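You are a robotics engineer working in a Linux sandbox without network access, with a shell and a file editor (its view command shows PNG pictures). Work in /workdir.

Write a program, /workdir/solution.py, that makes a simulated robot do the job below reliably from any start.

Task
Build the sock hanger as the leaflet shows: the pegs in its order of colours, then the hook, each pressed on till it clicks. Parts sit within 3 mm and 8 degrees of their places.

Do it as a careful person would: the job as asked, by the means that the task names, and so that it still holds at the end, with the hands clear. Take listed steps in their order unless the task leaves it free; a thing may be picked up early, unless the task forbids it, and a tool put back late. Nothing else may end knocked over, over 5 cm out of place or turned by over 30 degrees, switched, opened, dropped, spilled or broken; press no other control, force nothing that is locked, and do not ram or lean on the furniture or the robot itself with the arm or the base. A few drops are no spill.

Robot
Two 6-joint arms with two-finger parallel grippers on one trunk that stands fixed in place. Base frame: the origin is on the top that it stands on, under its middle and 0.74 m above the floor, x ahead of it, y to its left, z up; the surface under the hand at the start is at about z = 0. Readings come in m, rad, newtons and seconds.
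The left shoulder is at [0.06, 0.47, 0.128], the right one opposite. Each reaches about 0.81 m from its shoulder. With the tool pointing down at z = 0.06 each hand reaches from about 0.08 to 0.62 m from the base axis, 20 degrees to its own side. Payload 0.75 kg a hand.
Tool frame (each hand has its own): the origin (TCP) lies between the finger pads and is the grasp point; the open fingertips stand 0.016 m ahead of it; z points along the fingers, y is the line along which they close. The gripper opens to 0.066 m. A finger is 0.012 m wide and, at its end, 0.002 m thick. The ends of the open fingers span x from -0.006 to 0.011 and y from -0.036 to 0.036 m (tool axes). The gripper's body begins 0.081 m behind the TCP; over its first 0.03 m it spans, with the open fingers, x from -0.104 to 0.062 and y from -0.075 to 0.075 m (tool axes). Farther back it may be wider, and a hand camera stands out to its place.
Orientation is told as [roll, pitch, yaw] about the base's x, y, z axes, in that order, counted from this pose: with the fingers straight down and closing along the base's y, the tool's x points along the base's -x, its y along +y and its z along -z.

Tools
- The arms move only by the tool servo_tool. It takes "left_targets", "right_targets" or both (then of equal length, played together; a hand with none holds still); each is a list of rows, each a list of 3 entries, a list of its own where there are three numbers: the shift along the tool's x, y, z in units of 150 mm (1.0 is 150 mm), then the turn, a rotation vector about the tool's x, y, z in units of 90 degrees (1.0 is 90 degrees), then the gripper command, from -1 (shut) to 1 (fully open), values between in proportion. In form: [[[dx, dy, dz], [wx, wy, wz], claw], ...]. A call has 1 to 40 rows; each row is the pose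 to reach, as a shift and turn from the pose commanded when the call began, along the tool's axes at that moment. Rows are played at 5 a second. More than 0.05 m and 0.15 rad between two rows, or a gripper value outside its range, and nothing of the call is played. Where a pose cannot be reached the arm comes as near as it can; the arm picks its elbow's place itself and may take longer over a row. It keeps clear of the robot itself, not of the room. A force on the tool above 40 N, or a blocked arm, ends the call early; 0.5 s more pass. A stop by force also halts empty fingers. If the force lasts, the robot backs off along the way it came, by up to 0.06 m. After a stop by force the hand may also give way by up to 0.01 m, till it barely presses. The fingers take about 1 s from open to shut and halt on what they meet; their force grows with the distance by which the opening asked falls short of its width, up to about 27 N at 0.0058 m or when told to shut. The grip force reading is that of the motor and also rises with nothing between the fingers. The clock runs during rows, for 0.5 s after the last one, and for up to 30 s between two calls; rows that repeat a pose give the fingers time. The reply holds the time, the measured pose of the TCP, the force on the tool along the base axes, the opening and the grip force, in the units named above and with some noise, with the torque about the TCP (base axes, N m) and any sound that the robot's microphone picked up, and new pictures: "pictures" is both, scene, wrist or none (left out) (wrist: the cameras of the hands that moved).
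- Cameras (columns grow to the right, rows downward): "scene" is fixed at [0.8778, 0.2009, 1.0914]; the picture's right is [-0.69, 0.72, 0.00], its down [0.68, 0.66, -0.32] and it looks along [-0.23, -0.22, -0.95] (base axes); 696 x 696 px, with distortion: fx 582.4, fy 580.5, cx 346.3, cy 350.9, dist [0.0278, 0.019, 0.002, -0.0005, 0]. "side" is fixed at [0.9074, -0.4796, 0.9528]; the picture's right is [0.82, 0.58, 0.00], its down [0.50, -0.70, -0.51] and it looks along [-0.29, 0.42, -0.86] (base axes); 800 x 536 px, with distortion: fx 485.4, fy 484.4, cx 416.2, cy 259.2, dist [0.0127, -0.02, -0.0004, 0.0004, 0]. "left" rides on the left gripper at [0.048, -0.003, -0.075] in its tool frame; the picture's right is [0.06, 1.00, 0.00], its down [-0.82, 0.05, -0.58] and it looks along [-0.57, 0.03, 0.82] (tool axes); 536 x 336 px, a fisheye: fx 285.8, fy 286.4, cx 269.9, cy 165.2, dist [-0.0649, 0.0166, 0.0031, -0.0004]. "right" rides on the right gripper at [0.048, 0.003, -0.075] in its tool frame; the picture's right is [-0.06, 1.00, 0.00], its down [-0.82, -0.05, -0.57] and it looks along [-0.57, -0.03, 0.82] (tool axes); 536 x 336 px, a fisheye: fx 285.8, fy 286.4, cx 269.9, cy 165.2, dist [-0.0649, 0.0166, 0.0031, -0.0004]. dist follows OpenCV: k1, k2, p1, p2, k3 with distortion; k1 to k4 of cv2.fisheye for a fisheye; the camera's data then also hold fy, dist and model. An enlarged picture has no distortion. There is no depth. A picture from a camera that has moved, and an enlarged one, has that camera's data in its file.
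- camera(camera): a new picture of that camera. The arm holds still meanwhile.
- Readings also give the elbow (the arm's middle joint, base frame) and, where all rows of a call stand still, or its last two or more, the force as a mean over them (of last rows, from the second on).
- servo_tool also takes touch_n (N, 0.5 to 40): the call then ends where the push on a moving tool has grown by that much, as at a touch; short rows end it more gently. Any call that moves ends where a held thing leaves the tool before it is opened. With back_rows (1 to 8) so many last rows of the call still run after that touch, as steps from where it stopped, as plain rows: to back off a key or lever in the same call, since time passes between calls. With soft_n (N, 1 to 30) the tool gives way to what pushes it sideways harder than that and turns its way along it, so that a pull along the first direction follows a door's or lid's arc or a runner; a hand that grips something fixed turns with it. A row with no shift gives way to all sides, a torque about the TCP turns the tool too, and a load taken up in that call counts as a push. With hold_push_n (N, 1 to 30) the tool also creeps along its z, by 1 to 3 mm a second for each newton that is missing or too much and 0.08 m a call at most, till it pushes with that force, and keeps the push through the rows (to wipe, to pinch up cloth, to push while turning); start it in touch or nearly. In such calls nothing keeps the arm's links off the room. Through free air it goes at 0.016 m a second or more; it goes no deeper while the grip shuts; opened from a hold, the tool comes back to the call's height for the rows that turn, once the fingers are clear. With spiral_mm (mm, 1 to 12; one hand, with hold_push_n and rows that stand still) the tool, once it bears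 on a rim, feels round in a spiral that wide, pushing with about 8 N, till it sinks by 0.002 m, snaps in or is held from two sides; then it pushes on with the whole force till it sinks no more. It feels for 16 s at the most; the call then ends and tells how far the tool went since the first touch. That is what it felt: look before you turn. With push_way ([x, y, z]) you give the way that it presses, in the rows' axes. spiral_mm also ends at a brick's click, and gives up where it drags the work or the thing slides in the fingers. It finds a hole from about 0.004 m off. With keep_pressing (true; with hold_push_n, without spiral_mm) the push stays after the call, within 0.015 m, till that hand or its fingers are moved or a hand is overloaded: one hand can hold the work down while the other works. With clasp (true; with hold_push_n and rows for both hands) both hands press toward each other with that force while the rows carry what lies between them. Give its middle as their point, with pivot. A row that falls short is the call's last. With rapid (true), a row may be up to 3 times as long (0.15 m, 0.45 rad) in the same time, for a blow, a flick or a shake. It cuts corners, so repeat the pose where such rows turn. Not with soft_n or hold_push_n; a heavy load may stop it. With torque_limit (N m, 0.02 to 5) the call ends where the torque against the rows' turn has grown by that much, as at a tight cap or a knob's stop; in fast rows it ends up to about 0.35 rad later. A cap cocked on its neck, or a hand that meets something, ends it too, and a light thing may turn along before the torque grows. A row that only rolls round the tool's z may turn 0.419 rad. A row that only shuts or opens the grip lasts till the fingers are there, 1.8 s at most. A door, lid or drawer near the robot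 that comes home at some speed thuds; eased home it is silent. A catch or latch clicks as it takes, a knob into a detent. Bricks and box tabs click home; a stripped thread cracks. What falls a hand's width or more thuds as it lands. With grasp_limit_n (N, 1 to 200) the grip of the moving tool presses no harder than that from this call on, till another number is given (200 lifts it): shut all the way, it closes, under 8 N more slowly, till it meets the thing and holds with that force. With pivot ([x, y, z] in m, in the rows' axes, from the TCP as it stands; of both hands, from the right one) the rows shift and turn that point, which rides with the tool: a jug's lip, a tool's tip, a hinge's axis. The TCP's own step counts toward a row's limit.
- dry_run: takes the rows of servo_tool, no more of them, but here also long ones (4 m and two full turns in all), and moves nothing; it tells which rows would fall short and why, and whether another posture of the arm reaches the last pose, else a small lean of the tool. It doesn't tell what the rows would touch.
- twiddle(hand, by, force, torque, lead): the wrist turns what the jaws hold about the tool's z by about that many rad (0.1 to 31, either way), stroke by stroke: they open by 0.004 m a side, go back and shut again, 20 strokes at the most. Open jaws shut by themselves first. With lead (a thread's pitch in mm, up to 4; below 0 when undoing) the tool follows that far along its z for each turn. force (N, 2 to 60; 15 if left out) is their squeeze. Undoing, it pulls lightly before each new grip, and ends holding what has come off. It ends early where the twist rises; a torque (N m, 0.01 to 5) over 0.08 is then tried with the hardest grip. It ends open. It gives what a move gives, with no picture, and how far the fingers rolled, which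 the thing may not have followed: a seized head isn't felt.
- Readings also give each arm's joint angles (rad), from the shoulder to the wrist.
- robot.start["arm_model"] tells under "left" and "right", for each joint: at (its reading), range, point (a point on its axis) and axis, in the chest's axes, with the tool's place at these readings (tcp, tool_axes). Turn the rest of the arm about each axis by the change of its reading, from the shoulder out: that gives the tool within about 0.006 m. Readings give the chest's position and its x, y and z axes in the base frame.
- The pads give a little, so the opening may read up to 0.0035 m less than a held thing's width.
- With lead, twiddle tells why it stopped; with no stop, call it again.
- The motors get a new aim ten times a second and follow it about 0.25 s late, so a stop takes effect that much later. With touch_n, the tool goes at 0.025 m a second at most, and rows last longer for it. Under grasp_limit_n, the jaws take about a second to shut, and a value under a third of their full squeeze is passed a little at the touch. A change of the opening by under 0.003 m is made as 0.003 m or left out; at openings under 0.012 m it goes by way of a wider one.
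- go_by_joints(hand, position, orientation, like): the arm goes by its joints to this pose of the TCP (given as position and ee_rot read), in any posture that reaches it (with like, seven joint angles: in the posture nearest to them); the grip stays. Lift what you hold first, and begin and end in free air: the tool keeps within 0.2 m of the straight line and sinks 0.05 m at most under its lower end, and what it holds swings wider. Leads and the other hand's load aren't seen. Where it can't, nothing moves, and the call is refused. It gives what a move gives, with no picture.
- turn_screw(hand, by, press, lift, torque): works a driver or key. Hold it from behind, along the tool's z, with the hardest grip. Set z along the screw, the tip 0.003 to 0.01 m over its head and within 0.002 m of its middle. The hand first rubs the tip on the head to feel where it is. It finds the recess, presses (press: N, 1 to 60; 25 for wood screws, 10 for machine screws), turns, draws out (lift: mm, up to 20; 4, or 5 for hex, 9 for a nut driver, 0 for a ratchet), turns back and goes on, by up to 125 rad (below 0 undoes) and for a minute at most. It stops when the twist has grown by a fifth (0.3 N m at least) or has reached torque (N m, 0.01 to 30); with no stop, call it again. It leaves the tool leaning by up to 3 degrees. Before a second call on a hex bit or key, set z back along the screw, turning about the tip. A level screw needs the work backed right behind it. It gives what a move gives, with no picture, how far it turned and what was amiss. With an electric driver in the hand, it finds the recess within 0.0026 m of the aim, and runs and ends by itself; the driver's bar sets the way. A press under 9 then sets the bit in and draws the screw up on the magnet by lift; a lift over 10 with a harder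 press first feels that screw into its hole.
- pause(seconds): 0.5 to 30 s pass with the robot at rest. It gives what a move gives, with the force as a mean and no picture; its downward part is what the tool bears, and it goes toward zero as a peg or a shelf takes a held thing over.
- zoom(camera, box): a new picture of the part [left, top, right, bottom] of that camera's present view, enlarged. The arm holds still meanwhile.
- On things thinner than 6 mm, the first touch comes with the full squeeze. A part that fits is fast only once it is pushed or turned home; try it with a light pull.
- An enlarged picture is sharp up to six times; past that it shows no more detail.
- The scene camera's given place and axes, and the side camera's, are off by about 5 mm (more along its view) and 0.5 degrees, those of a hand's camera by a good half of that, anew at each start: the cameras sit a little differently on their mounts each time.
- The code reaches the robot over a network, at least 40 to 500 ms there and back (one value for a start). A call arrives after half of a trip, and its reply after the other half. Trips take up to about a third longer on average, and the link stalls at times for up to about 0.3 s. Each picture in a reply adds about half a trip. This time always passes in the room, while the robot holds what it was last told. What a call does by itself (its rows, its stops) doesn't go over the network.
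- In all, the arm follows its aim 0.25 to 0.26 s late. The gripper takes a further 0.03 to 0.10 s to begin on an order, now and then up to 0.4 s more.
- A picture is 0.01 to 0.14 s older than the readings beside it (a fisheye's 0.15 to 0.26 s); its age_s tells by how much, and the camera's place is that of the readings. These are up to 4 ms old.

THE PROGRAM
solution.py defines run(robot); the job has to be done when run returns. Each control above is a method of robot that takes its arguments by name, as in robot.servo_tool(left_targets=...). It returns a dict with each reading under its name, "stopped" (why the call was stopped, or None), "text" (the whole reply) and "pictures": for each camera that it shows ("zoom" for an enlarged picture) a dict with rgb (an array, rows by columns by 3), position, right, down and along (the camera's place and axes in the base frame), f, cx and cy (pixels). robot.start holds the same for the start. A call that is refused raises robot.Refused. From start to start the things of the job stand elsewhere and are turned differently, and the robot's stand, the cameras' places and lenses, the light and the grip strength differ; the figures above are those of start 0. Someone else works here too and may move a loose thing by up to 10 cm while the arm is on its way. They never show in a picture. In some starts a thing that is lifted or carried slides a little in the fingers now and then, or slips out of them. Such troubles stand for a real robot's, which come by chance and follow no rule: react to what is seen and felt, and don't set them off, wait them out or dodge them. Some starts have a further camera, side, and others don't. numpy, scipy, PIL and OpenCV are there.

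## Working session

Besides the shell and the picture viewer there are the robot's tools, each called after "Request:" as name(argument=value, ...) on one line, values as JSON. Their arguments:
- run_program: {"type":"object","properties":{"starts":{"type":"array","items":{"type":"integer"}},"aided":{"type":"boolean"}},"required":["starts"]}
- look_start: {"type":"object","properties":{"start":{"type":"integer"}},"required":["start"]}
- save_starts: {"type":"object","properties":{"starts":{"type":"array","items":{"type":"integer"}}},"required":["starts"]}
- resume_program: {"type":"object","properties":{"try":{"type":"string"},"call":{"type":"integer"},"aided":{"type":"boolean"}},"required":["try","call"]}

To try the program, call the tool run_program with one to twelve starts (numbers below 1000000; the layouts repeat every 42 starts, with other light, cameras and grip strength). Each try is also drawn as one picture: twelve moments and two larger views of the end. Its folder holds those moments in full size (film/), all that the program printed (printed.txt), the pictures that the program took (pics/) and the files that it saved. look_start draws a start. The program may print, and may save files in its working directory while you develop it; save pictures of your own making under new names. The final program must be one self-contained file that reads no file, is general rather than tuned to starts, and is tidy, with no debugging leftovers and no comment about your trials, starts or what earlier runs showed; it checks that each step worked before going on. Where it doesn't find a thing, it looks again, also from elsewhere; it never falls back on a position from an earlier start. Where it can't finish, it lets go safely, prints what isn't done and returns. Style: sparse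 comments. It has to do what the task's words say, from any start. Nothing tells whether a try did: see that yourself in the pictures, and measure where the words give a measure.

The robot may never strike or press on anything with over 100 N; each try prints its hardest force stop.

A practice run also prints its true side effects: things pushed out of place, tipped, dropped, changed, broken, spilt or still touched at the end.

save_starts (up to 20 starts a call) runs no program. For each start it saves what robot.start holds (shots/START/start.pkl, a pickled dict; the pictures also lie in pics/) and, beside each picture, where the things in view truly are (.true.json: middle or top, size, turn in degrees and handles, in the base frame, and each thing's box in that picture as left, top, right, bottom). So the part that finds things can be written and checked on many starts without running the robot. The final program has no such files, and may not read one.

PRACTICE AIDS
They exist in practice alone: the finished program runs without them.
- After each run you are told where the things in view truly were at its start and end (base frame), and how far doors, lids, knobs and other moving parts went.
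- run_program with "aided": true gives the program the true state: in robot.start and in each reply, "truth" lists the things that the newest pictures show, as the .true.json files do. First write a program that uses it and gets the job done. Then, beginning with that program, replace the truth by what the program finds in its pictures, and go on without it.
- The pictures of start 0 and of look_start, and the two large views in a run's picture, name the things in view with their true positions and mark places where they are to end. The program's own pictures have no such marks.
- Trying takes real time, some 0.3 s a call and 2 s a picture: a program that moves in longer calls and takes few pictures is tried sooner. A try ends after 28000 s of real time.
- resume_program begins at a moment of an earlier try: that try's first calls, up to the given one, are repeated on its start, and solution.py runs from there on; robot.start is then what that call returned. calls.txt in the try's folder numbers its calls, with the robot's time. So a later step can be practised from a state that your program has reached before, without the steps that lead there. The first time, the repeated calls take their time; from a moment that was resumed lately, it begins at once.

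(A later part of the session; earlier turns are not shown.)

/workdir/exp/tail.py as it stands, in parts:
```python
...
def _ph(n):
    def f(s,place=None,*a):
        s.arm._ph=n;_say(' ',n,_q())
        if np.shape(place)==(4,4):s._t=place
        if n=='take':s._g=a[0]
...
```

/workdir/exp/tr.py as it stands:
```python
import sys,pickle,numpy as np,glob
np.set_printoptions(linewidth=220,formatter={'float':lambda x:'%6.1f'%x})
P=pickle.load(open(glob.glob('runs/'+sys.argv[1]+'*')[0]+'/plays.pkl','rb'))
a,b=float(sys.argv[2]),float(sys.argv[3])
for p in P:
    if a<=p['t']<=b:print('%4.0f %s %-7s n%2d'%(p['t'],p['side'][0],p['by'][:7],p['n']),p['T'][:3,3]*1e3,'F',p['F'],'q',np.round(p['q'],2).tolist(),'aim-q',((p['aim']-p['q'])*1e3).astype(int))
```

Request:
run_program(starts=[0,2,8,10,11,13,34,39,46,60,80,87])

```text
start 0: the program crashed; ended at 563 s after 464 calls; force stops 0; side effects: none; picture: runs/014_start0/film.png
truly, at the start (base frame, m): sock hanger frame middle [0.475, 0.004, 0.009], turned 104.0 degrees; red sock peg middle [0.504, -0.274, 0.011], turned 78.0 degrees; orange sock peg middle [0.56, 0.389, 0.011], turned 106.0 degrees; yellow sock peg middle [0.612, -0.296, 0.011], turned 78.0 degrees; green sock peg middle [0.589, -0.404, 0.011], turned 78.0 degrees; teal sock peg middle [0.542, 0.451, 0.011], turned 106.0 degrees; blue sock peg middle [0.482, -0.382, 0.011], turned 78.0 degrees; purple sock peg middle [0.577, 0.326, 0.011], turned 106.0 degrees; hanger hook middle [0.45, 0.357, 0.01], turned 106.0 degrees; hanger leaflet middle [0.224, -0.029, 0.133], turned 83.0 degrees; hanger peg tray middle [0.55, -0.34, 0.007], turned 78.0 degrees; hanger hook tray middle [0.505, 0.373, 0.007], turned 106.0 degrees
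truly, at the end (base frame, m): sock hanger frame middle [0.477, 0.005, 0.009], turned 104.0 degrees; red sock peg middle [0.572, -0.126, 0.012], turned 104.0 degrees; orange sock peg middle [0.56, 0.389, 0.011], turned 106.0 degrees; yellow sock peg middle [0.625, -0.294, 0.011], turned 80.0 degrees; green sock peg middle [0.599, -0.437, 0.011], turned 80.0 degrees; teal sock peg middle [0.542, 0.451, 0.011], turned 106.0 degrees; blue sock peg middle [0.498, -0.383, 0.011], turned 80.0 degrees; purple sock peg middle [0.577, 0.326, 0.011], turned 106.0 degrees; hanger hook middle [0.45, 0.357, 0.01], turned 106.0 degrees; hanger hook tray middle [0.505, 0.373, 0.007], turned 106.0 degrees; hanger peg tray middle [0.565, -0.339, 0.007], turned 80.0 degrees
rolls [0, 0, 0, 0, 0, 0, 0, 0, 0]
gap 9
Setback: the fingers did not get round the green peg.
real 713 s
Traceback (most recent call last):
  File "solution.py", line 1334, in run
    try:_run(_R(robot))
        ~~~~^^^^^^^^^^^
  File "solution.py", line 1255, in run
    job.build()
    ~~~~~~~~~^^
  File "solution.py", line 1367, in _roll_build
    s.mount(Part('green'),SEATS[1])
    ~~~~~~~^^^^^^^^^^^^^^^^^^^^^^^^
  File "solution.py", line 1223, in mount
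    self.advance(part, seat, hemmed_in)
    ~~~~~~~~~~~~^^^^^^^^^^^^^^^^^^^^^^^
  File "solution.py", line 1272, in g
    try:r=f(self,*a,**k)
          ~^^^^^^^^^^^^^
  File "solution.py", line 1198, in advance
    return self.free(part, place)
           ~~~~~~~~~^^^^^^^^^^^^^
  File "solution.py", line 1189, in free
    errand.take(place, grip, leeway=9 * MM)
    ~~~~~~~~~~~^^^^^^^^^^^^^^^^^^^^^^^^^^^^
  File "solution.py", line 1271, in g
    b=before(self,*a,**k) if before else None
      ~~~~~~^^^^^^^^^^^^^
TypeError: _ph.<locals>.f() got an unexpected keyword argument 'leeway'

start 2: the program crashed; ended at 381 s after 295 calls; force stops 0; side effects: none; picture: runs/014_start2/film.png
truly, at the start (base frame, m): sock hanger frame middle [0.486, 0.01, 0.009], turned 90.0 degrees; red sock peg middle [0.426, -0.323, 0.011], turned 122.0 degrees; orange sock peg middle [0.57, 0.383, 0.011], turned 115.0 degrees; yellow sock peg middle [0.518, -0.264, 0.011], turned 122.0 degrees; green sock peg middle [0.577, -0.357, 0.011], turned 122.0 degrees; teal sock peg middle [0.542, 0.442, 0.011], turned 115.0 degrees; blue sock peg middle [0.485, -0.416, 0.011], turned 122.0 degrees; purple sock peg middle [0.597, 0.324, 0.011], turned 115.0 degrees; hanger hook middle [0.466, 0.334, 0.01], turned 115.0 degrees; hanger leaflet middle [0.193, 0.045, 0.133], turned 86.0 degrees; hanger peg tray middle [0.504, -0.338, 0.007], turned 122.0 degrees; hanger hook tray middle [0.518, 0.359, 0.007], turned 115.0 degrees
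truly, at the end (base frame, m): sock hanger frame middle [0.486, 0.01, 0.009], turned 90.0 degrees; red sock peg middle [0.547, -0.14, 0.012], turned 90.0 degrees; orange sock peg middle [0.57, 0.383, 0.011], turned 115.0 degrees; yellow sock peg middle [0.529, -0.276, 0.011], turned 123.0 degrees; green sock peg middle [0.608, -0.4, 0.011], turned 120.0 degrees; teal sock peg middle [0.542, 0.442, 0.011], turned 115.0 degrees; blue sock peg middle [0.496, -0.428, 0.011], turned 123.0 degrees; purple sock peg middle [0.597, 0.324, 0.011], turned 115.0 degrees; hanger hook middle [0.466, 0.334, 0.01], turned 115.0 degrees; hanger hook tray middle [0.518, 0.359, 0.007], turned 115.0 degrees; hanger peg tray middle [0.515, -0.351, 0.007], turned 123.0 degrees
rolls [0, 2, 2, -1, 0]
gap 7
Setback: the fingers did not get round the green peg.
real 511 s
Traceback (most recent call last):
  File "solution.py", line 1334, in run
    try:_run(_R(robot))
        ~~~~^^^^^^^^^^^
  File "solution.py", line 1255, in run
    job.build()
    ~~~~~~~~~^^
  File "solution.py", line 1367, in _roll_build
    s.mount(Part('green'),SEATS[1])
    ~~~~~~~^^^^^^^^^^^^^^^^^^^^^^^^
  File "solution.py", line 1223, in mount
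    self.advance(part, seat, hemmed_in)
    ~~~~~~~~~~~~^^^^^^^^^^^^^^^^^^^^^^^
  File "solution.py", line 1272, in g
    try:r=f(self,*a,**k)
          ~^^^^^^^^^^^^^
  File "solution.py", line 1198, in advance
    return self.free(part, place)
           ~~~~~~~~~^^^^^^^^^^^^^
  File "solution.py", line 1189, in free
    errand.take(place, grip, leeway=9 * MM)
    ~~~~~~~~~~~^^^^^^^^^^^^^^^^^^^^^^^^^^^^
  File "solution.py", line 1271, in g
    b=before(self,*a,**k) if before else None
      ~~~~~~^^^^^^^^^^^^^
TypeError: _ph.<locals>.f() got an unexpected keyword argument 'leeway'

start 8: the program crashed; ended at 931 s after 703 calls; force stops 0; side effects: none; picture: runs/014_start8/film.png
truly, at the start (base frame, m): sock hanger frame middle [0.475, 0.015, 0.009], turned 99.0 degrees; red sock peg middle [0.441, -0.25, 0.011], turned 82.0 degrees; orange sock peg middle [0.573, 0.373, 0.011], turned 95.0 degrees; yellow sock peg middle [0.55, -0.265, 0.011], turned 82.0 degrees; green sock peg middle [0.535, -0.374, 0.011], turned 82.0 degrees; teal sock peg middle [0.568, 0.438, 0.011], turned 95.0 degrees; blue sock peg middle [0.426, -0.359, 0.011], turned 82.0 degrees; purple sock peg middle [0.579, 0.309, 0.011], turned 95.0 degrees; hanger hook middle [0.459, 0.363, 0.01], turned 95.0 degrees; hanger leaflet middle [0.229, 0.041, 0.133], turned 91.0 degrees; hanger hook tray middle [0.517, 0.368, 0.007], turned 95.0 degrees; hanger peg tray middle [0.491, -0.313, 0.007], turned 82.0 degrees
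truly, at the end (base frame, m): sock hanger frame middle [0.476, 0.017, 0.009], turned 99.0 degrees; red sock peg middle [0.559, -0.122, 0.012], turned 99.0 degrees; orange sock peg middle [0.573, 0.373, 0.011], turned 95.0 degrees; yellow sock peg middle [0.587, -0.258, 0.011], turned 84.0 degrees; green sock peg middle [0.572, -0.411, 0.011], turned 84.0 degrees; teal sock peg middle [0.568, 0.438, 0.011], turned 95.0 degrees; blue sock peg middle [0.466, -0.356, 0.011], turned 84.0 degrees; purple sock peg middle [0.579, 0.309, 0.011], turned 95.0 degrees; hanger hook middle [0.459, 0.363, 0.01], turned 95.0 degrees; hanger hook tray middle [0.517, 0.368, 0.007], turned 95.0 degrees; hanger peg tray middle [0.53, -0.307, 0.007], turned 84.0 degrees
rolls [0, 0, 0, 0, 0, 1, 2, 2, 2]
gap 3
Setback: the fingers did not shut on the green peg.
real 1087 s
Traceback (most recent call last):
  File "solution.py", line 1334, in run
    try:_run(_R(robot))
        ~~~~^^^^^^^^^^^
  File "solution.py", line 1255, in run
    job.build()
    ~~~~~~~~~^^
  File "solution.py", line 1367, in _roll_build
    s.mount(Part('green'),SEATS[1])
    ~~~~~~~^^^^^^^^^^^^^^^^^^^^^^^^
  File "solution.py", line 1223, in mount
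    self.advance(part, seat, hemmed_in)
    ~~~~~~~~~~~~^^^^^^^^^^^^^^^^^^^^^^^
  File "solution.py", line 1272, in g
    try:r=f(self,*a,**k)
          ~^^^^^^^^^^^^^
  File "solution.py", line 1198, in advance
    return self.free(part, place)
           ~~~~~~~~~^^^^^^^^^^^^^
  File "solution.py", line 1189, in free
    errand.take(place, grip, leeway=9 * MM)
    ~~~~~~~~~~~^^^^^^^^^^^^^^^^^^^^^^^^^^^^
  File "solution.py", line 1271, in g
    b=before(self,*a,**k) if before else None
      ~~~~~~^^^^^^^^^^^^^
TypeError: _ph.<locals>.f() got an unexpected keyword argument 'leeway'

start 10: the program crashed; ended at 513 s after 390 calls; force stops 4, the hardest at 46 N; side effects: none; picture: runs/014_start10/film.png
truly, at the start (base frame, m): sock hanger frame middle [0.463, -0.013, 0.009], turned 89.0 degrees; red sock peg middle [0.461, -0.265, 0.011], turned 83.0 degrees; orange sock peg middle [0.56, 0.333, 0.011], turned 79.0 degrees; yellow sock peg middle [0.571, -0.278, 0.011], turned 83.0 degrees; green sock peg middle [0.558, -0.387, 0.011], turned 83.0 degrees; teal sock peg middle [0.572, 0.397, 0.011], turned 79.0 degrees; blue sock peg middle [0.449, -0.374, 0.011], turned 83.0 degrees; purple sock peg middle [0.548, 0.269, 0.011], turned 79.0 degrees; hanger hook middle [0.447, 0.354, 0.01], turned 79.0 degrees; hanger leaflet middle [0.209, 0.021, 0.133], turned 78.0 degrees; hanger peg tray middle [0.513, -0.326, 0.007], turned 83.0 degrees; hanger hook tray middle [0.504, 0.343, 0.007], turned 79.0 degrees
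truly, at the end (base frame, m): sock hanger frame middle [0.464, -0.014, 0.009], turned 89.0 degrees; red sock peg middle [0.521, -0.165, 0.012], turned 89.0 degrees; orange sock peg middle [0.56, 0.333, 0.011], turned 79.0 degrees; yellow sock peg middle [0.57, -0.275, 0.011], turned 83.0 degrees; green sock peg middle [0.553, -0.428, 0.011], turned 83.0 degrees; teal sock peg middle [0.572, 0.397, 0.011], turned 79.0 degrees; blue sock peg middle [0.448, -0.371, 0.011], turned 83.0 degrees; purple sock peg middle [0.548, 0.269, 0.011], turned 79.0 degrees; hanger hook middle [0.447, 0.354, 0.01], turned 79.0 degrees; hanger hook tray middle [0.504, 0.343, 0.007], turned 79.0 degrees; hanger peg tray middle [0.512, -0.324, 0.007], turned 83.0 degrees
Setback the right arm was stopped: stopped in row 4 (right hand): the force on the tool passed its limit at 42 N (the readings are from after the stop); the commanded pose is now the measured one
Setback the right arm was stopped: stopped in row 5 (right hand): the force on the tool passed its limit at 41 N (the readings are from after the stop); the commanded pose is now the measured one
Setback the right arm was stopped: stopped in row 4 (right hand): the force on the tool passed its limit at 46 N (the readings are from after the stop); the commanded pose is now the measured one
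Setback the right arm was stopped: stopped in row 4 (right hand): the force on the tool passed its limit at 42 N (the readings are from after the stop); the commanded pose is now the measured one
rolls [0, 0, 0, 0, 0, 2, 2, 0]
gap 3
Setback: the fingers did not shut on the green peg.
real 672 s
Traceback (most recent call last):
  File "solution.py", line 1334, in run
    try:_run(_R(robot))
        ~~~~^^^^^^^^^^^
  File "solution.py", line 1255, in run
    job.build()
    ~~~~~~~~~^^
  File "solution.py", line 1367, in _roll_build
    s.mount(Part('green'),SEATS[1])
    ~~~~~~~^^^^^^^^^^^^^^^^^^^^^^^^
  File "solution.py", line 1223, in mount
    self.advance(part, seat, hemmed_in)
    ~~~~~~~~~~~~^^^^^^^^^^^^^^^^^^^^^^^
  File "solution.py", line 1272, in g
    try:r=f(self,*a,**k)
          ~^^^^^^^^^^^^^
  File "solution.py", line 1198, in advance
    return self.free(part, place)
           ~~~~~~~~~^^^^^^^^^^^^^
  File "solution.py", line 1189, in free
    errand.take(place, grip, leeway=9 * MM)
    ~~~~~~~~~~~^^^^^^^^^^^^^^^^^^^^^^^^^^^^
  File "solution.py", line 1271, in g
    b=before(self,*a,**k) if before else None
      ~~~~~~^^^^^^^^^^^^^
TypeError: _ph.<locals>.f() got an unexpected keyword argument 'leeway'

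start 11: the program crashed; ended at 702 s after 478 calls; force stops 7, the hardest at 46 N; side effects: none; picture: runs/014_start11/film.png
truly, at the start (base frame, m): sock hanger frame middle [0.458, 0.007, 0.009], turned 90.0 degrees; red sock peg middle [0.503, -0.258, 0.011], turned 69.0 degrees; orange sock peg middle [0.559, 0.365, 0.011], turned 93.0 degrees; yellow sock peg middle [0.606, -0.298, 0.011], turned 69.0 degrees; green sock peg middle [0.567, -0.4, 0.011], turned 69.0 degrees; teal sock peg middle [0.555, 0.429, 0.011], turned 93.0 degrees; blue sock peg middle [0.464, -0.361, 0.011], turned 69.0 degrees; purple sock peg middle [0.562, 0.3, 0.011], turned 93.0 degrees; hanger hook middle [0.444, 0.358, 0.01], turned 93.0 degrees; hanger leaflet middle [0.21, 0.016, 0.133], turned 87.0 degrees; hanger hook tray middle [0.502, 0.361, 0.007], turned 93.0 degrees; hanger peg tray middle [0.538, -0.331, 0.007], turned 69.0 degrees
truly, at the end (base frame, m): sock hanger frame middle [0.459, 0.007, 0.009], turned 90.0 degrees; red sock peg middle [0.519, -0.143, 0.012], turned 90.0 degrees; orange sock peg middle [0.559, 0.365, 0.011], turned 93.0 degrees; yellow sock peg middle [0.627, -0.303, 0.011], turned 72.0 degrees; green sock peg middle [0.582, -0.444, 0.011], turned 70.0 degrees; teal sock peg middle [0.555, 0.429, 0.011], turned 93.0 degrees; blue sock peg middle [0.489, -0.373, 0.011], turned 72.0 degrees; purple sock peg middle [0.562, 0.3, 0.011], turned 93.0 degrees; hanger hook middle [0.444, 0.358, 0.01], turned 93.0 degrees; hanger hook tray middle [0.502, 0.361, 0.007], turned 93.0 degrees; hanger peg tray middle [0.561, -0.34, 0.007], turned 72.0 degrees
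ured one
Setback the right arm was stopped: stopped in row 3 (right hand): the force on the tool passed its limit at 42 N (the readings are from after the stop); the commanded pose is now the measured one
Setback the right arm was stopped: stopped in row 5 (right hand): the force on the tool passed its limit at 46 N (the readings are from after the stop); the commanded pose is now the measured one
Setback the right arm was stopped: stopped in row 5 (right hand): the force on the tool passed its limit at 44 N (the readings are from after the stop); the commanded pose is now the measured one
Setback the right arm was stopped: stopped in row 5 (right hand): the force on the tool passed its limit at 46 N (the readings are from after the stop); the commanded pose is now the measured one
Setback the red peg is not where it was seen
Setback the right arm was stopped: stopped in row 4 (right hand): the force on the tool passed its limit at 44 N (the readings are from after the stop); the commanded pose is now the measured one
Setback the right arm was stopped: stopped in row 5 (right hand): the force on the tool passed its limit at 44 N (the readings are from after the stop); the commanded pose is now the measured one
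rolls [0, 0, 0, 0, 0, 0, 0, 0, 0]
gap 4
Setback: the fingers did not get round the green peg.
real 832 s
Traceback (most recent call last):
  File "solution.py", line 1334, in run
    try:_run(_R(robot))
        ~~~~^^^^^^^^^^^
  File "solution.py", line 1255, in run
    job.build()
    ~~~~~~~~~^^
  File "solution.py", line 1367, in _roll_build
    s.mount(Part('green'),SEATS[1])
    ~~~~~~~^^^^^^^^^^^^^^^^^^^^^^^^
  File "solution.py", line 1223, in mount
    self.advance(part, seat, hemmed_in)
    ~~~~~~~~~~~~^^^^^^^^^^^^^^^^^^^^^^^
  File "solution.py", line 1272, in g
    try:r=f(self,*a,**k)
          ~^^^^^^^^^^^^^
  File "solution.py", line 1198, in advance
    return self.free(part, place)
           ~~~~~~~~~^^^^^^^^^^^^^
  File "solution.py", line 1189, in free
    errand.take(place, grip, leeway=9 * MM)
    ~~~~~~~~~~~^^^^^^^^^^^^^^^^^^^^^^^^^^^^
  File "solution.py", line 1271, in g
    b=before(self,*a,**k) if before else None
      ~~~~~~^^^^^^^^^^^^^
TypeError: _ph.<locals>.f() got an unexpected keyword argument 'leeway'

start 13: the program crashed; ended at 546 s after 444 calls; force stops 0; side effects: none; picture: runs/014_start13/film.png
truly, at the start (base frame, m): sock hanger frame middle [0.452, 0.006, 0.009], turned 103.0 degrees; red sock peg middle [0.452, -0.255, 0.011], turned 73.0 degrees; orange sock peg middle [0.57, 0.359, 0.011], turned 96.0 degrees; yellow sock peg middle [0.557, -0.287, 0.011], turned 73.0 degrees; green sock peg middle [0.526, -0.392, 0.011], turned 73.0 degrees; teal sock peg middle [0.563, 0.424, 0.011], turned 96.0 degrees; blue sock peg middle [0.42, -0.361, 0.011], turned 73.0 degrees; purple sock peg middle [0.576, 0.295, 0.011], turned 96.0 degrees; hanger hook middle [0.456, 0.348, 0.01], turned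 96.0 degrees; hanger leaflet middle [0.187, 0.017, 0.133], turned 99.0 degrees; hanger hook tray middle [0.513, 0.354, 0.007], turned 96.0 degrees; hanger peg tray middle [0.492, -0.325, 0.007], turned 73.0 degrees
truly, at the end (base frame, m): sock hanger frame middle [0.452, 0.006, 0.009], turned 103.0 degrees; red sock peg middle [0.545, -0.127, 0.012], turned 103.0 degrees; orange sock peg middle [0.57, 0.359, 0.011], turned 96.0 degrees; yellow sock peg middle [0.599, -0.303, 0.011], turned 79.0 degrees; green sock peg middle [0.572, -0.448, 0.011], turned 75.0 degrees; teal sock peg middle [0.563, 0.424, 0.011], turned 96.0 degrees; blue sock peg middle [0.47, -0.39, 0.011], turned 79.0 degrees; purple sock peg middle [0.576, 0.295, 0.011], turned 96.0 degrees; hanger hook middle [0.456, 0.348, 0.01], turned 96.0 degrees; hanger hook tray middle [0.513, 0.354, 0.007], turned 96.0 degrees; hanger peg tray middle [0.538, -0.347, 0.007], turned 79.0 degrees
Setback the right arm was stopped: stopped in row 7 (right hand): the held thing left the tool; the commanded pose is now the measured one
rolls [0, 0, 0, 0, 0, 0, 0, 0, 0]
gap 4
Setback: the fingers did not get round the green peg.
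real 710 s
Traceback (most recent call last):
  File "solution.py", line 1334, in run
    try:_run(_R(robot))
        ~~~~^^^^^^^^^^^
  File "solution.py", line 1255, in run
    job.build()
    ~~~~~~~~~^^
  File "solution.py", line 1367, in _roll_build
    s.mount(Part('green'),SEATS[1])
    ~~~~~~~^^^^^^^^^^^^^^^^^^^^^^^^
  File "solution.py", line 1223, in mount
    self.advance(part, seat, hemmed_in)
    ~~~~~~~~~~~~^^^^^^^^^^^^^^^^^^^^^^^
  File "solution.py", line 1272, in g
    try:r=f(self,*a,**k)
          ~^^^^^^^^^^^^^
  File "solution.py", line 1198, in advance
    return self.free(part, place)
           ~~~~~~~~~^^^^^^^^^^^^^
  File "solution.py", line 1189, in free
    errand.take(place, grip, leeway=9 * MM)
    ~~~~~~~~~~~^^^^^^^^^^^^^^^^^^^^^^^^^^^^
  File "solution.py", line 1271, in g
    b=before(self,*a,**k) if before else None
      ~~~~~~^^^^^^^^^^^^^
TypeError: _ph.<locals>.f() got an unexpected keyword argument 'leeway'

start 34: the program crashed; ended at 639 s after 514 calls; force stops 9, the hardest at 52 N; side effects: none; picture: runs/014_start34/film.png
truly, at the start (base frame, m): sock hanger frame middle [0.435, 0.01, 0.009], turned 81.0 degrees; red sock peg middle [0.41, -0.315, 0.011], turned 111.0 degrees; orange sock peg middle [0.511, 0.322, 0.011], turned 90.0 degrees; yellow sock peg middle [0.513, -0.276, 0.011], turned 111.0 degrees; green sock peg middle [0.552, -0.379, 0.011], turned 111.0 degrees; teal sock peg middle [0.512, 0.387, 0.011], turned 90.0 degrees; blue sock peg middle [0.45, -0.418, 0.011], turned 111.0 degrees; purple sock peg middle [0.511, 0.257, 0.011], turned 90.0 degrees; hanger hook middle [0.397, 0.323, 0.01], turned 90.0 degrees; hanger leaflet middle [0.181, -0.019, 0.133], turned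 85.0 degrees; hanger hook tray middle [0.455, 0.323, 0.007], turned 90.0 degrees; hanger peg tray middle [0.484, -0.346, 0.007], turned 111.0 degrees
truly, at the end (base frame, m): sock hanger frame middle [0.435, 0.01, 0.009], turned 81.0 degrees; red sock peg middle [0.472, -0.147, 0.012], turned 81.0 degrees; orange sock peg middle [0.511, 0.322, 0.011], turned 90.0 degrees; yellow sock peg middle [0.528, -0.276, 0.011], turned 113.0 degrees; green sock peg middle [0.587, -0.411, 0.011], turned 113.0 degrees; teal sock peg middle [0.512, 0.387, 0.011], turned 90.0 degrees; blue sock peg middle [0.471, -0.42, 0.011], turned 113.0 degrees; purple sock peg middle [0.511, 0.257, 0.011], turned 90.0 degrees; hanger hook middle [0.397, 0.323, 0.01], turned 90.0 degrees; hanger hook tray middle [0.455, 0.323, 0.007], turned 90.0 degrees; hanger peg tray middle [0.502, -0.347, 0.007], turned 113.0 degrees
the stop); the commanded pose is now the measured one
Setback the right arm was stopped: stopped in row 3 (right hand): the force on the tool passed its limit at 44 N (the readings are from after the stop); the commanded pose is now the measured one
Setback the right arm was stopped: stopped in row 3 (right hand): the force on the tool passed its limit at 43 N (the readings are from after the stop); the commanded pose is now the measured one
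Setback the right arm was stopped: stopped in row 3 (right hand): the force on the tool passed its limit at 48 N (the readings are from after the stop); the commanded pose is now the measured one
Setback the right arm was stopped: stopped in row 5 (right hand): the force on the tool passed its limit at 40 N (the readings are from after the stop); the commanded pose is now the measured one
Setback the right arm was stopped: stopped in row 3 (right hand): the force on the tool passed its limit at 44 N (the readings are from after the stop); the commanded pose is now the measured one
Setback the right arm was stopped: stopped in row 5 (right hand): the force on the tool passed its limit at 42 N (the readings are from after the stop); the commanded pose is now the measured one
rolls [0, 0, 0, 0, 0, 0, 0, 0, 0]
gap 7
Setback: the fingers did not get round the green peg.
real 835 s
Traceback (most recent call last):
  File "solution.py", line 1334, in run
    try:_run(_R(robot))
        ~~~~^^^^^^^^^^^
  File "solution.py", line 1255, in run
    job.build()
    ~~~~~~~~~^^
  File "solution.py", line 1367, in _roll_build
    s.mount(Part('green'),SEATS[1])
    ~~~~~~~^^^^^^^^^^^^^^^^^^^^^^^^
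  File "solution.py", line 1223, in mount
    self.advance(part, seat, hemmed_in)
    ~~~~~~~~~~~~^^^^^^^^^^^^^^^^^^^^^^^
  File "solution.py", line 1272, in g
    try:r=f(self,*a,**k)
          ~^^^^^^^^^^^^^
  File "solution.py", line 1198, in advance
    return self.free(part, place)
           ~~~~~~~~~^^^^^^^^^^^^^
  File "solution.py", line 1189, in free
    errand.take(place, grip, leeway=9 * MM)
    ~~~~~~~~~~~^^^^^^^^^^^^^^^^^^^^^^^^^^^^
  File "solution.py", line 1271, in g
    b=before(self,*a,**k) if before else None
      ~~~~~~^^^^^^^^^^^^^
TypeError: _ph.<locals>.f() got an unexpected keyword argument 'leeway'

start 39: the program crashed; ended at 834 s after 616 calls; force stops 0; side effects: none; picture: runs/014_start39/film.png
truly, at the start (base frame, m): sock hanger frame middle [0.436, 0.01, 0.009], turned 90.0 degrees; red sock peg middle [0.421, -0.245, 0.011], turned 91.0 degrees; orange sock peg middle [0.516, 0.314, 0.011], turned 84.0 degrees; yellow sock peg middle [0.531, -0.242, 0.011], turned 91.0 degrees; green sock peg middle [0.534, -0.352, 0.011], turned 91.0 degrees; teal sock peg middle [0.523, 0.379, 0.011], turned 84.0 degrees; blue sock peg middle [0.424, -0.355, 0.011], turned 91.0 degrees; purple sock peg middle [0.509, 0.25, 0.011], turned 84.0 degrees; hanger hook middle [0.402, 0.327, 0.01], turned 84.0 degrees; hanger leaflet middle [0.188, 0.035, 0.133], turned 85.0 degrees; hanger hook tray middle [0.459, 0.321, 0.007], turned 84.0 degrees; hanger peg tray middle [0.481, -0.299, 0.007], turned 91.0 degrees
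truly, at the end (base frame, m): sock hanger frame middle [0.435, 0.024, 0.009], turned 89.0 degrees; red sock peg middle [0.492, -0.127, 0.012], turned 89.0 degrees; orange sock peg middle [0.516, 0.314, 0.011], turned 84.0 degrees; yellow sock peg middle [0.551, -0.252, 0.011], turned 94.0 degrees; green sock peg middle [0.541, -0.398, 0.011], turned 89.0 degrees; teal sock peg middle [0.523, 0.379, 0.011], turned 84.0 degrees; blue sock peg middle [0.43, -0.362, 0.011], turned 92.0 degrees; purple sock peg middle [0.509, 0.25, 0.011], turned 84.0 degrees; hanger hook middle [0.402, 0.327, 0.01], turned 84.0 degrees; hanger hook tray middle [0.459, 0.321, 0.007], turned 84.0 degrees; hanger peg tray middle [0.487, -0.305, 0.007], turned 92.0 degrees
rolls [0, 0, -1, -1, -1, -1, -1, -1, -1]
gap 3
Setback: the fingers did not get round the green peg.
real 990 s
Traceback (most recent call last):
  File "solution.py", line 1334, in run
    try:_run(_R(robot))
        ~~~~^^^^^^^^^^^
  File "solution.py", line 1255, in run
    job.build()
    ~~~~~~~~~^^
  File "solution.py", line 1367, in _roll_build
    s.mount(Part('green'),SEATS[1])
    ~~~~~~~^^^^^^^^^^^^^^^^^^^^^^^^
  File "solution.py", line 1223, in mount
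    self.advance(part, seat, hemmed_in)
    ~~~~~~~~~~~~^^^^^^^^^^^^^^^^^^^^^^^
  File "solution.py", line 1272, in g
    try:r=f(self,*a,**k)
          ~^^^^^^^^^^^^^
  File "solution.py", line 1198, in advance
    return self.free(part, place)
           ~~~~~~~~~^^^^^^^^^^^^^
  File "solution.py", line 1189, in free
    errand.take(place, grip, leeway=9 * MM)
    ~~~~~~~~~~~^^^^^^^^^^^^^^^^^^^^^^^^^^^^
  File "solution.py", line 1271, in g
    b=before(self,*a,**k) if before else None
      ~~~~~~^^^^^^^^^^^^^
TypeError: _ph.<locals>.f() got an unexpected keyword argument 'leeway'

start 46: the program crashed; ended at 575 s after 460 calls; force stops 0; side effects: none; picture: runs/014_start46/film.png
truly, at the start (base frame, m): sock hanger frame middle [0.466, 0.037, 0.009], turned 83.0 degrees; red sock peg middle [0.487, -0.262, 0.011], turned 90.0 degrees; orange sock peg middle [0.58, 0.384, 0.011], turned 95.0 degrees; yellow sock peg middle [0.597, -0.262, 0.011], turned 90.0 degrees; green sock peg middle [0.597, -0.372, 0.011], turned 90.0 degrees; teal sock peg middle [0.574, 0.449, 0.011], turned 95.0 degrees; blue sock peg middle [0.487, -0.372, 0.011], turned 90.0 degrees; purple sock peg middle [0.587, 0.319, 0.011], turned 95.0 degrees; hanger hook middle [0.467, 0.373, 0.01], turned 95.0 degrees; hanger leaflet middle [0.233, 0.006, 0.133], turned 101.0 degrees; hanger peg tray middle [0.545, -0.317, 0.007], turned 90.0 degrees; hanger hook tray middle [0.524, 0.379, 0.007], turned 95.0 degrees
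truly, at the end (base frame, m): sock hanger frame middle [0.475, 0.018, 0.009], turned 84.0 degrees; red sock peg middle [0.519, -0.138, 0.012], turned 84.0 degrees; orange sock peg middle [0.58, 0.384, 0.011], turned 95.0 degrees; yellow sock peg middle [0.626, -0.275, 0.011], turned 93.0 degrees; green sock peg middle [0.627, -0.423, 0.011], turned 92.0 degrees; teal sock peg middle [0.574, 0.449, 0.011], turned 95.0 degrees; blue sock peg middle [0.515, -0.392, 0.011], turned 92.0 degrees; purple sock peg middle [0.587, 0.319, 0.011], turned 95.0 degrees; hanger hook middle [0.467, 0.373, 0.01], turned 95.0 degrees; hanger hook tray middle [0.524, 0.379, 0.007], turned 95.0 degrees; hanger peg tray middle [0.572, -0.335, 0.007], turned 92.0 degrees
Setback the red peg is not where it was seen
Setback the red peg slid in the fingers
rolls [0, 0, 0, 0, 0, 0, 0, 0, 0]
gap 9
Setback: the fingers did not get round the green peg.
real 754 s
Traceback (most recent call last):
  File "solution.py", line 1334, in run
    try:_run(_R(robot))
        ~~~~^^^^^^^^^^^
  File "solution.py", line 1255, in run
    job.build()
    ~~~~~~~~~^^
  File "solution.py", line 1367, in _roll_build
    s.mount(Part('green'),SEATS[1])
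    ~~~~~~~^^^^^^^^^^^^^^^^^^^^^^^^
  File "solution.py", line 1223, in mount
    self.advance(part, seat, hemmed_in)
    ~~~~~~~~~~~~^^^^^^^^^^^^^^^^^^^^^^^
  File "solution.py", line 1272, in g
    try:r=f(self,*a,**k)
          ~^^^^^^^^^^^^^
  File "solution.py", line 1198, in advance
    return self.free(part, place)
           ~~~~~~~~~^^^^^^^^^^^^^
  File "solution.py", line 1189, in free
    errand.take(place, grip, leeway=9 * MM)
    ~~~~~~~~~~~^^^^^^^^^^^^^^^^^^^^^^^^^^^^
  File "solution.py", line 1271, in g
    b=before(self,*a,**k) if before else None
      ~~~~~~^^^^^^^^^^^^^
TypeError: _ph.<locals>.f() got an unexpected keyword argument 'leeway'

start 60: the program crashed; ended at 919 s after 631 calls; force stops 0; side effects: none; picture: runs/014_start60/film.png
truly, at the start (base frame, m): sock hanger frame middle [0.486, -0.02, 0.009], turned 90.0 degrees; red sock peg middle [0.455, -0.286, 0.011], turned 80.0 degrees; orange sock peg middle [0.575, 0.344, 0.011], turned 62.0 degrees; yellow sock peg middle [0.564, -0.304, 0.011], turned 80.0 degrees; green sock peg middle [0.546, -0.413, 0.011], turned 80.0 degrees; teal sock peg middle [0.606, 0.401, 0.011], turned 62.0 degrees; blue sock peg middle [0.437, -0.394, 0.011], turned 80.0 degrees; purple sock peg middle [0.544, 0.287, 0.011], turned 62.0 degrees; hanger hook middle [0.474, 0.398, 0.01], turned 62.0 degrees; hanger leaflet middle [0.24, 0.041, 0.133], turned 90.0 degrees; hanger peg tray middle [0.504, -0.35, 0.007], turned 80.0 degrees; hanger hook tray middle [0.525, 0.371, 0.007], turned 62.0 degrees
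truly, at the end (base frame, m): sock hanger frame middle [0.486, -0.02, 0.009], turned 90.0 degrees; red sock peg middle [0.546, -0.17, 0.012], turned 90.0 degrees; orange sock peg middle [0.575, 0.344, 0.011], turned 62.0 degrees; yellow sock peg middle [0.567, -0.401, 0.011], turned 91.0 degrees; green sock peg middle [0.545, -0.497, 0.011], turned 78.0 degrees; teal sock peg middle [0.606, 0.401, 0.011], turned 62.0 degrees; blue sock peg middle [0.444, -0.438, 0.011], turned 80.0 degrees; purple sock peg middle [0.544, 0.287, 0.011], turned 62.0 degrees; hanger hook middle [0.474, 0.398, 0.01], turned 62.0 degrees; hanger hook tray middle [0.525, 0.371, 0.007], turned 62.0 degrees; hanger peg tray middle [0.511, -0.395, 0.007], turned 80.0 degrees
Setback the red peg slid in the fingers
Setback the red peg slid in the fingers
Setback the red peg slid in the fingers
Setback the red peg slid in the fingers
Setback the red peg slid in the fingers
rolls [0, 2, 2, 2, 2, 2, 2, 2, 2]
gap 4
Setback: the fingers did not get round the green peg.
real 1065 s
Traceback (most recent call last):
  File "solution.py", line 1334, in run
    try:_run(_R(robot))
        ~~~~^^^^^^^^^^^
  File "solution.py", line 1255, in run
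    job.build()
    ~~~~~~~~~^^
  File "solution.py", line 1367, in _roll_build
    s.mount(Part('green'),SEATS[1])
    ~~~~~~~^^^^^^^^^^^^^^^^^^^^^^^^
  File "solution.py", line 1223, in mount
    self.advance(part, seat, hemmed_in)
    ~~~~~~~~~~~~^^^^^^^^^^^^^^^^^^^^^^^
  File "solution.py", line 1272, in g
    try:r=f(self,*a,**k)
          ~^^^^^^^^^^^^^
  File "solution.py", line 1198, in advance
    return self.free(part, place)
           ~~~~~~~~~^^^^^^^^^^^^^
  File "solution.py", line 1189, in free
    errand.take(place, grip, leeway=9 * MM)
    ~~~~~~~~~~~^^^^^^^^^^^^^^^^^^^^^^^^^^^^
  File "solution.py", line 1271, in g
    b=before(self,*a,**k) if before else None
      ~~~~~~^^^^^^^^^^^^^
TypeError: _ph.<locals>.f() got an unexpected keyword argument 'leeway'

start 80: the program ran to its end; ended at 1541 s after 1208 calls; force stops 0; side effects: none; picture: runs/014_start80/film.png
truly, at the start (base frame, m): sock hanger frame middle [0.46, -0.007, 0.009], turned 77.0 degrees; red sock peg middle [0.452, -0.268, 0.011], turned 87.0 degrees; orange sock peg middle [0.578, 0.334, 0.011], turned 94.0 degrees; yellow sock peg middle [0.562, -0.274, 0.011], turned 87.0 degrees; green sock peg middle [0.556, -0.384, 0.011], turned 87.0 degrees; teal sock peg middle [0.573, 0.399, 0.011], turned 94.0 degrees; blue sock peg middle [0.446, -0.378, 0.011], turned 87.0 degrees; purple sock peg middle [0.582, 0.269, 0.011], turned 94.0 degrees; hanger hook middle [0.464, 0.326, 0.01], turned 94.0 degrees; hanger leaflet middle [0.215, 0.0, 0.133], turned 80.0 degrees; hanger hook tray middle [0.521, 0.33, 0.007], turned 94.0 degrees
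truly, at the end (base frame, m): sock hanger frame middle [0.46, -0.007, 0.009], turned 77.0 degrees; red sock peg middle [0.569, -0.184, 0.008], turned 173.0 degrees; orange sock peg middle [0.578, 0.334, 0.011], turned 94.0 degrees; yellow sock peg middle [0.585, -0.384, 0.011], turned 102.0 degrees; green sock peg middle [0.602, -0.494, 0.011], turned 102.0 degrees; teal sock peg middle [0.573, 0.399, 0.011], turned 94.0 degrees; blue sock peg middle [0.494, -0.516, 0.011], turned 101.0 degrees; purple sock peg middle [0.582, 0.269, 0.011], turned 94.0 degrees; hanger hook middle [0.464, 0.326, 0.01], turned 94.0 degrees; hanger peg tray middle [0.54, -0.451, 0.007], turned 101.0 degrees; hanger hook tray middle [0.521, 0.33, 0.007], turned 94.0 degrees
rolls [0, 2, 2, 2, 2, 2, 2, 2, -1]
Not done: the red peg would not go on. Still to go on: red, orange, yellow, green, teal, blue, purple, hook.
real 1764 s

start 87: the program crashed; ended at 1193 s after 901 calls; force stops 7, the hardest at 41 N; side effects: none; picture: runs/014_start87/film.png
truly, at the start (base frame, m): sock hanger frame middle [0.478, 0.051, 0.009], turned 77.0 degrees; red sock peg middle [0.454, -0.249, 0.011], turned 83.0 degrees; orange sock peg middle [0.567, 0.364, 0.011], turned 81.0 degrees; yellow sock peg middle [0.563, -0.262, 0.011], turned 83.0 degrees; green sock peg middle [0.551, -0.371, 0.011], turned 83.0 degrees; teal sock peg middle [0.577, 0.428, 0.011], turned 81.0 degrees; blue sock peg middle [0.441, -0.358, 0.011], turned 83.0 degrees; purple sock peg middle [0.557, 0.3, 0.011], turned 81.0 degrees; hanger hook middle [0.454, 0.383, 0.01], turned 81.0 degrees; hanger leaflet middle [0.199, 0.015, 0.133], turned 78.0 degrees; hanger hook tray middle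 [0.511, 0.373, 0.007], turned 81.0 degrees; hanger peg tray middle [0.505, -0.31, 0.007], turned 83.0 degrees
truly, at the end (base frame, m): sock hanger frame middle [0.476, 0.053, 0.009], turned 73.0 degrees; red sock peg middle [0.489, -0.108, 0.012], turned 73.0 degrees; orange sock peg middle [0.567, 0.364, 0.011], turned 81.0 degrees; yellow sock peg middle [0.579, -0.263, 0.011], turned 86.0 degrees; green sock peg middle [0.57, -0.411, 0.011], turned 83.0 degrees; teal sock peg middle [0.577, 0.428, 0.011], turned 81.0 degrees; blue sock peg middle [0.461, -0.364, 0.011], turned 86.0 degrees; purple sock peg middle [0.557, 0.3, 0.011], turned 81.0 degrees; hanger hook middle [0.454, 0.383, 0.01], turned 81.0 degrees; hanger hook tray middle [0.511, 0.373, 0.007], turned 81.0 degrees; hanger peg tray middle [0.523, -0.314, 0.007], turned 86.0 degrees
; the commanded pose is now the measured one
Setback the right arm was stopped: stopped in row 4 (right hand): the force on the tool passed its limit at 40 N (the readings are from after the stop); the commanded pose is now the measured one
Setback the right arm was stopped: stopped in row 4 (right hand): the force on the tool passed its limit at 41 N (the readings are from after the stop); the commanded pose is now the measured one
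rolls [0, 1, 2, 2, 2, 2, 2, 2, 2]
Setback: the right arm was stopped: stopped in row 4 (right hand): the force on the tool passed its limit at 41 N (the readings are from after the stop); the commanded pose is now the measured one.
Setback: the right arm was stopped: stopped in row 4 (right hand): the force on the tool passed its limit at 40 N (the readings are from after the stop); the commanded pose is now the measured one.
Setback: the right arm was stopped: stopped in row 2 (right hand): the force on the tool passed its limit at 40 N (the readings are from after the stop); the commanded pose is now the measured one.
Setback: the right arm was stopped: stopped in row 1 (right hand): the force on the tool passed its limit at 40 N (the readings are from after the stop); the commanded pose is now the measured one.
gap 3
Setback: the fingers did not get round the green peg.
real 1341 s
Traceback (most recent call last):
  File "solution.py", line 1334, in run
    try:_run(_R(robot))
        ~~~~^^^^^^^^^^^
  File "solution.py", line 1255, in run
    job.build()
    ~~~~~~~~~^^
  File "solution.py", line 1367, in _roll_build
    s.mount(Part('green'),SEATS[1])
    ~~~~~~~^^^^^^^^^^^^^^^^^^^^^^^^
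  File "solution.py", line 1223, in mount
    self.advance(part, seat, hemmed_in)
    ~~~~~~~~~~~~^^^^^^^^^^^^^^^^^^^^^^^
  File "solution.py", line 1272, in g
    try:r=f(self,*a,**k)
          ~^^^^^^^^^^^^^
  File "solution.py", line 1198, in advance
    return self.free(part, place)
           ~~~~~~~~~^^^^^^^^^^^^^
  File "solution.py", line 1189, in free
    errand.take(place, grip, leeway=9 * MM)
    ~~~~~~~~~~~^^^^^^^^^^^^^^^^^^^^^^^^^^^^
  File "solution.py", line 1271, in g
    b=before(self,*a,**k) if before else None
      ~~~~~~^^^^^^^^^^^^^
TypeError: _ph.<locals>.f() got an unexpected keyword argument 'leeway'
```

```bash
cd /workdir; sed -i 's/def f(s,place=None,\*a):/def f(s,place=None,*a,**k):/' exp/tail.py
for s in 0 34 80; do echo "== $s"; grep -v "loose\|^survey\|  take\|calib" runs/014_start$s/log.txt | cut -c1-150 | sed -n 2,20p; done; ./py exp/tr.py 014_start0 30 62 | cut -c1-75
```

```text
== 0
PLAN red peg right lean 10 relay (393 -140 0) m25
  lay 76 76
   frame [ -9.3  56.7  27.0  -1.6   1.0   1.1] corr [ 13.3  -5.5   1.3] held [ -0.9   1.4   3.2] 72 72 62 62 43/33 41/39 40/47 38/34 t34 F[ -0.6   0.5
  lower 
   end [  5.0  14.6   9.1   0.4  -0.5  -0.7] t43 F[ -3.4  -1.2   3.1] w15.8 
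   part red peg (390 -137 -4)  83 28x7 39x7 37x7 35x7 33x7
PLAN red peg right lean 10 relay (393 -140 0) m25
  lay 77 77
   frame [  1.0  64.0  28.8  -0.5   3.2   0.4] corr [ -0.2  -0.2   0.5] held [ -0.4  -1.1   5.8] 76 77 63 63 38/18 40/36 44/91 38/35 t81 F[  0.1   0.2
  lower 
   end [  4.9  13.6   7.9   0.4  -0.3  -0.7] t90 F[ -3.7  -1.6   3.7] w15.8 
   part red peg (391 -142 3)  82 33x7 37x7 38x7 34x7 35x7
PLAN red peg right lean 10 relay (393 -140 0) m25
  lay 77 77
   frame [  1.2  63.1  29.0  -0.1   0.1   0.7] corr [ -0.0   0.0  -0.5] held [  0.3   0.1  -0.3] 77 76 62 62 46/44 46/66 45/98 36/14 t126 F[ -0.4   1.
  lower 
   end [  3.4  14.0   8.1   0.4  -0.0  -0.4] t134 F[ -2.7  -0.6   2.1] w15.8 
   part red peg (388 -139 7)  83 31x7 31x7 39x7 34x7 35x7
PLAN red peg right lean 10 relay (393 -140 0) m25
== 34
PLAN red peg right lean 10 relay (330 -200 0) m25
  lay 80 80
   frame [  8.5  68.1  34.3   0.8  -4.2   3.1] corr [ -2.6   7.4  -1.5] held [  0.8   0.4  -0.8] 77 77 39 74x2 31/-17 37/23 42/77 45/110 t34 F[  1.7  
  lower 
  TEXT servo_tool stops so far: 1, the hardest at 46 N
  TEXT servo_tool stopped in row 3 (right hand): the force on the tool passed its limit at 46 N (the readings are from after the stop); the commanded 
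TROUBLE in play the right arm was stopped: stopped in row 3 (right hand): the force on the tool passed its limit at 46 N (the readings are from after 
  TEXT servo_tool stops so far: 1, the hardest at 46 N
  TEXT servo_tool stops so far: 1, the hardest at 46 N
  lower 
  TEXT servo_tool stops so far: 1, the hardest at 46 N
  TEXT servo_tool stops so far: 1, the hardest at 46 N
  TEXT servo_tool stops so far: 1, the hardest at 46 N
  TEXT servo_tool stops so far: 1, the hardest at 46 N
  TEXT servo_tool stops so far: 1, the hardest at 46 N
  TEXT servo_tool stops so far: 1, the hardest at 46 N
  TEXT servo_tool stops so far: 1, the hardest at 46 N
   end [  1.3   1.1  -0.3   0.6  -0.2  -0.0] t57 F[  0.4  -0.4   3.0] w15.5 
  TEXT servo_tool stops so far: 1, the hardest at 46 N
== 80
PLAN red peg right lean 10 relay (530 -160 0) m25
  lay 78 78
   frame [ -4.9  63.4  26.7  -1.0   1.3   0.4] corr [  0.7   2.2   2.5] held [  0.3   2.6  -0.3] 76 76 27 35x25 2/0 3/-1 27/0 31/1 t35 F[ -2.5  -0.5  
  lower 
   end [  5.2  30.6  13.2   0.7  -0.7   1.8] t44 F[ -0.3   0.3   0.8] w15.5 
   part red peg (535 -187 23) ROLL2 80 28x7 41x7 38x7 37x7 36x7
PLAN red peg right lean 10 relay (530 -160 0) m25
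  lay 80 80
TROUBLE in sight_frame the frame is not where it was seen q 79 79 0 0x25
  lower 
   end [  3.2  19.0   8.8   0.1  -0.2   0.5] t89 F[ -1.0   0.3   0.9] w15.5 
   part red peg (538 -170 -7) ROLL2 80 30x7 45x7 38x7 44x7 37x7
PLAN red peg right lean 10 relay (580 -180 0) m25
  lay 79 79
TROUBLE in sight_frame the frame is not where it was seen q 80 80 0 0x25
  lower 
   end [  3.8  19.4   8.7   0.8  -0.6   0.4] t139 F[  0.2  -0.1   2.6] w15.5 
   part red peg (589 -183 -10) ROLL2 77 29x7 47x7 39x7 38x7 35x7
PLAN red peg right lean 10 relay (530 -180 0) m25
  34 r travel  n15 [ 397.3 -158.1   87.6] F [  -0.6    0.5    2.5] q [0.39,
  38 r nudge   n 7 [ 393.2 -161.4   40.7] F [  -1.0   -0.8    1.4] q [0.38,
  39 r nudge   n 3 [ 395.7 -161.0   33.7] F [  -9.4   -7.2   18.8] q [0.37,
  41 r nudge   n 2 [ 397.7 -161.6   35.9] F [  -9.6  -10.5   28.3] q [0.36,
  43 r ease    n 5 [ 398.1 -161.1   34.5] F [  -3.4   -1.2    3.1] q [0.37,
  45 r set_fin n 1 [ 398.9 -160.9   35.1] F [  -0.7   -0.7    0.1] q [0.37,
  46 r travel  n 4 [ 394.9 -173.0   34.4] F [   2.2    2.7    0.2] q [0.33,
  48 r set_fin n 1 [ 394.8 -173.2   34.4] F [   3.3    2.1   -0.4] q [0.33,
  49 r travel  n 3 [ 391.6 -187.2   39.4] F [   2.8    1.5   -3.0] q [0.29,
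  51 r travel  n 4 [ 391.5 -188.3   83.9] F [  -0.7   -0.5   -1.9] q [0.29,
  55 r travel  n13 [ 372.1 -599.3  161.2] F [  -2.9    3.0    0.2] q [-0.5,
```

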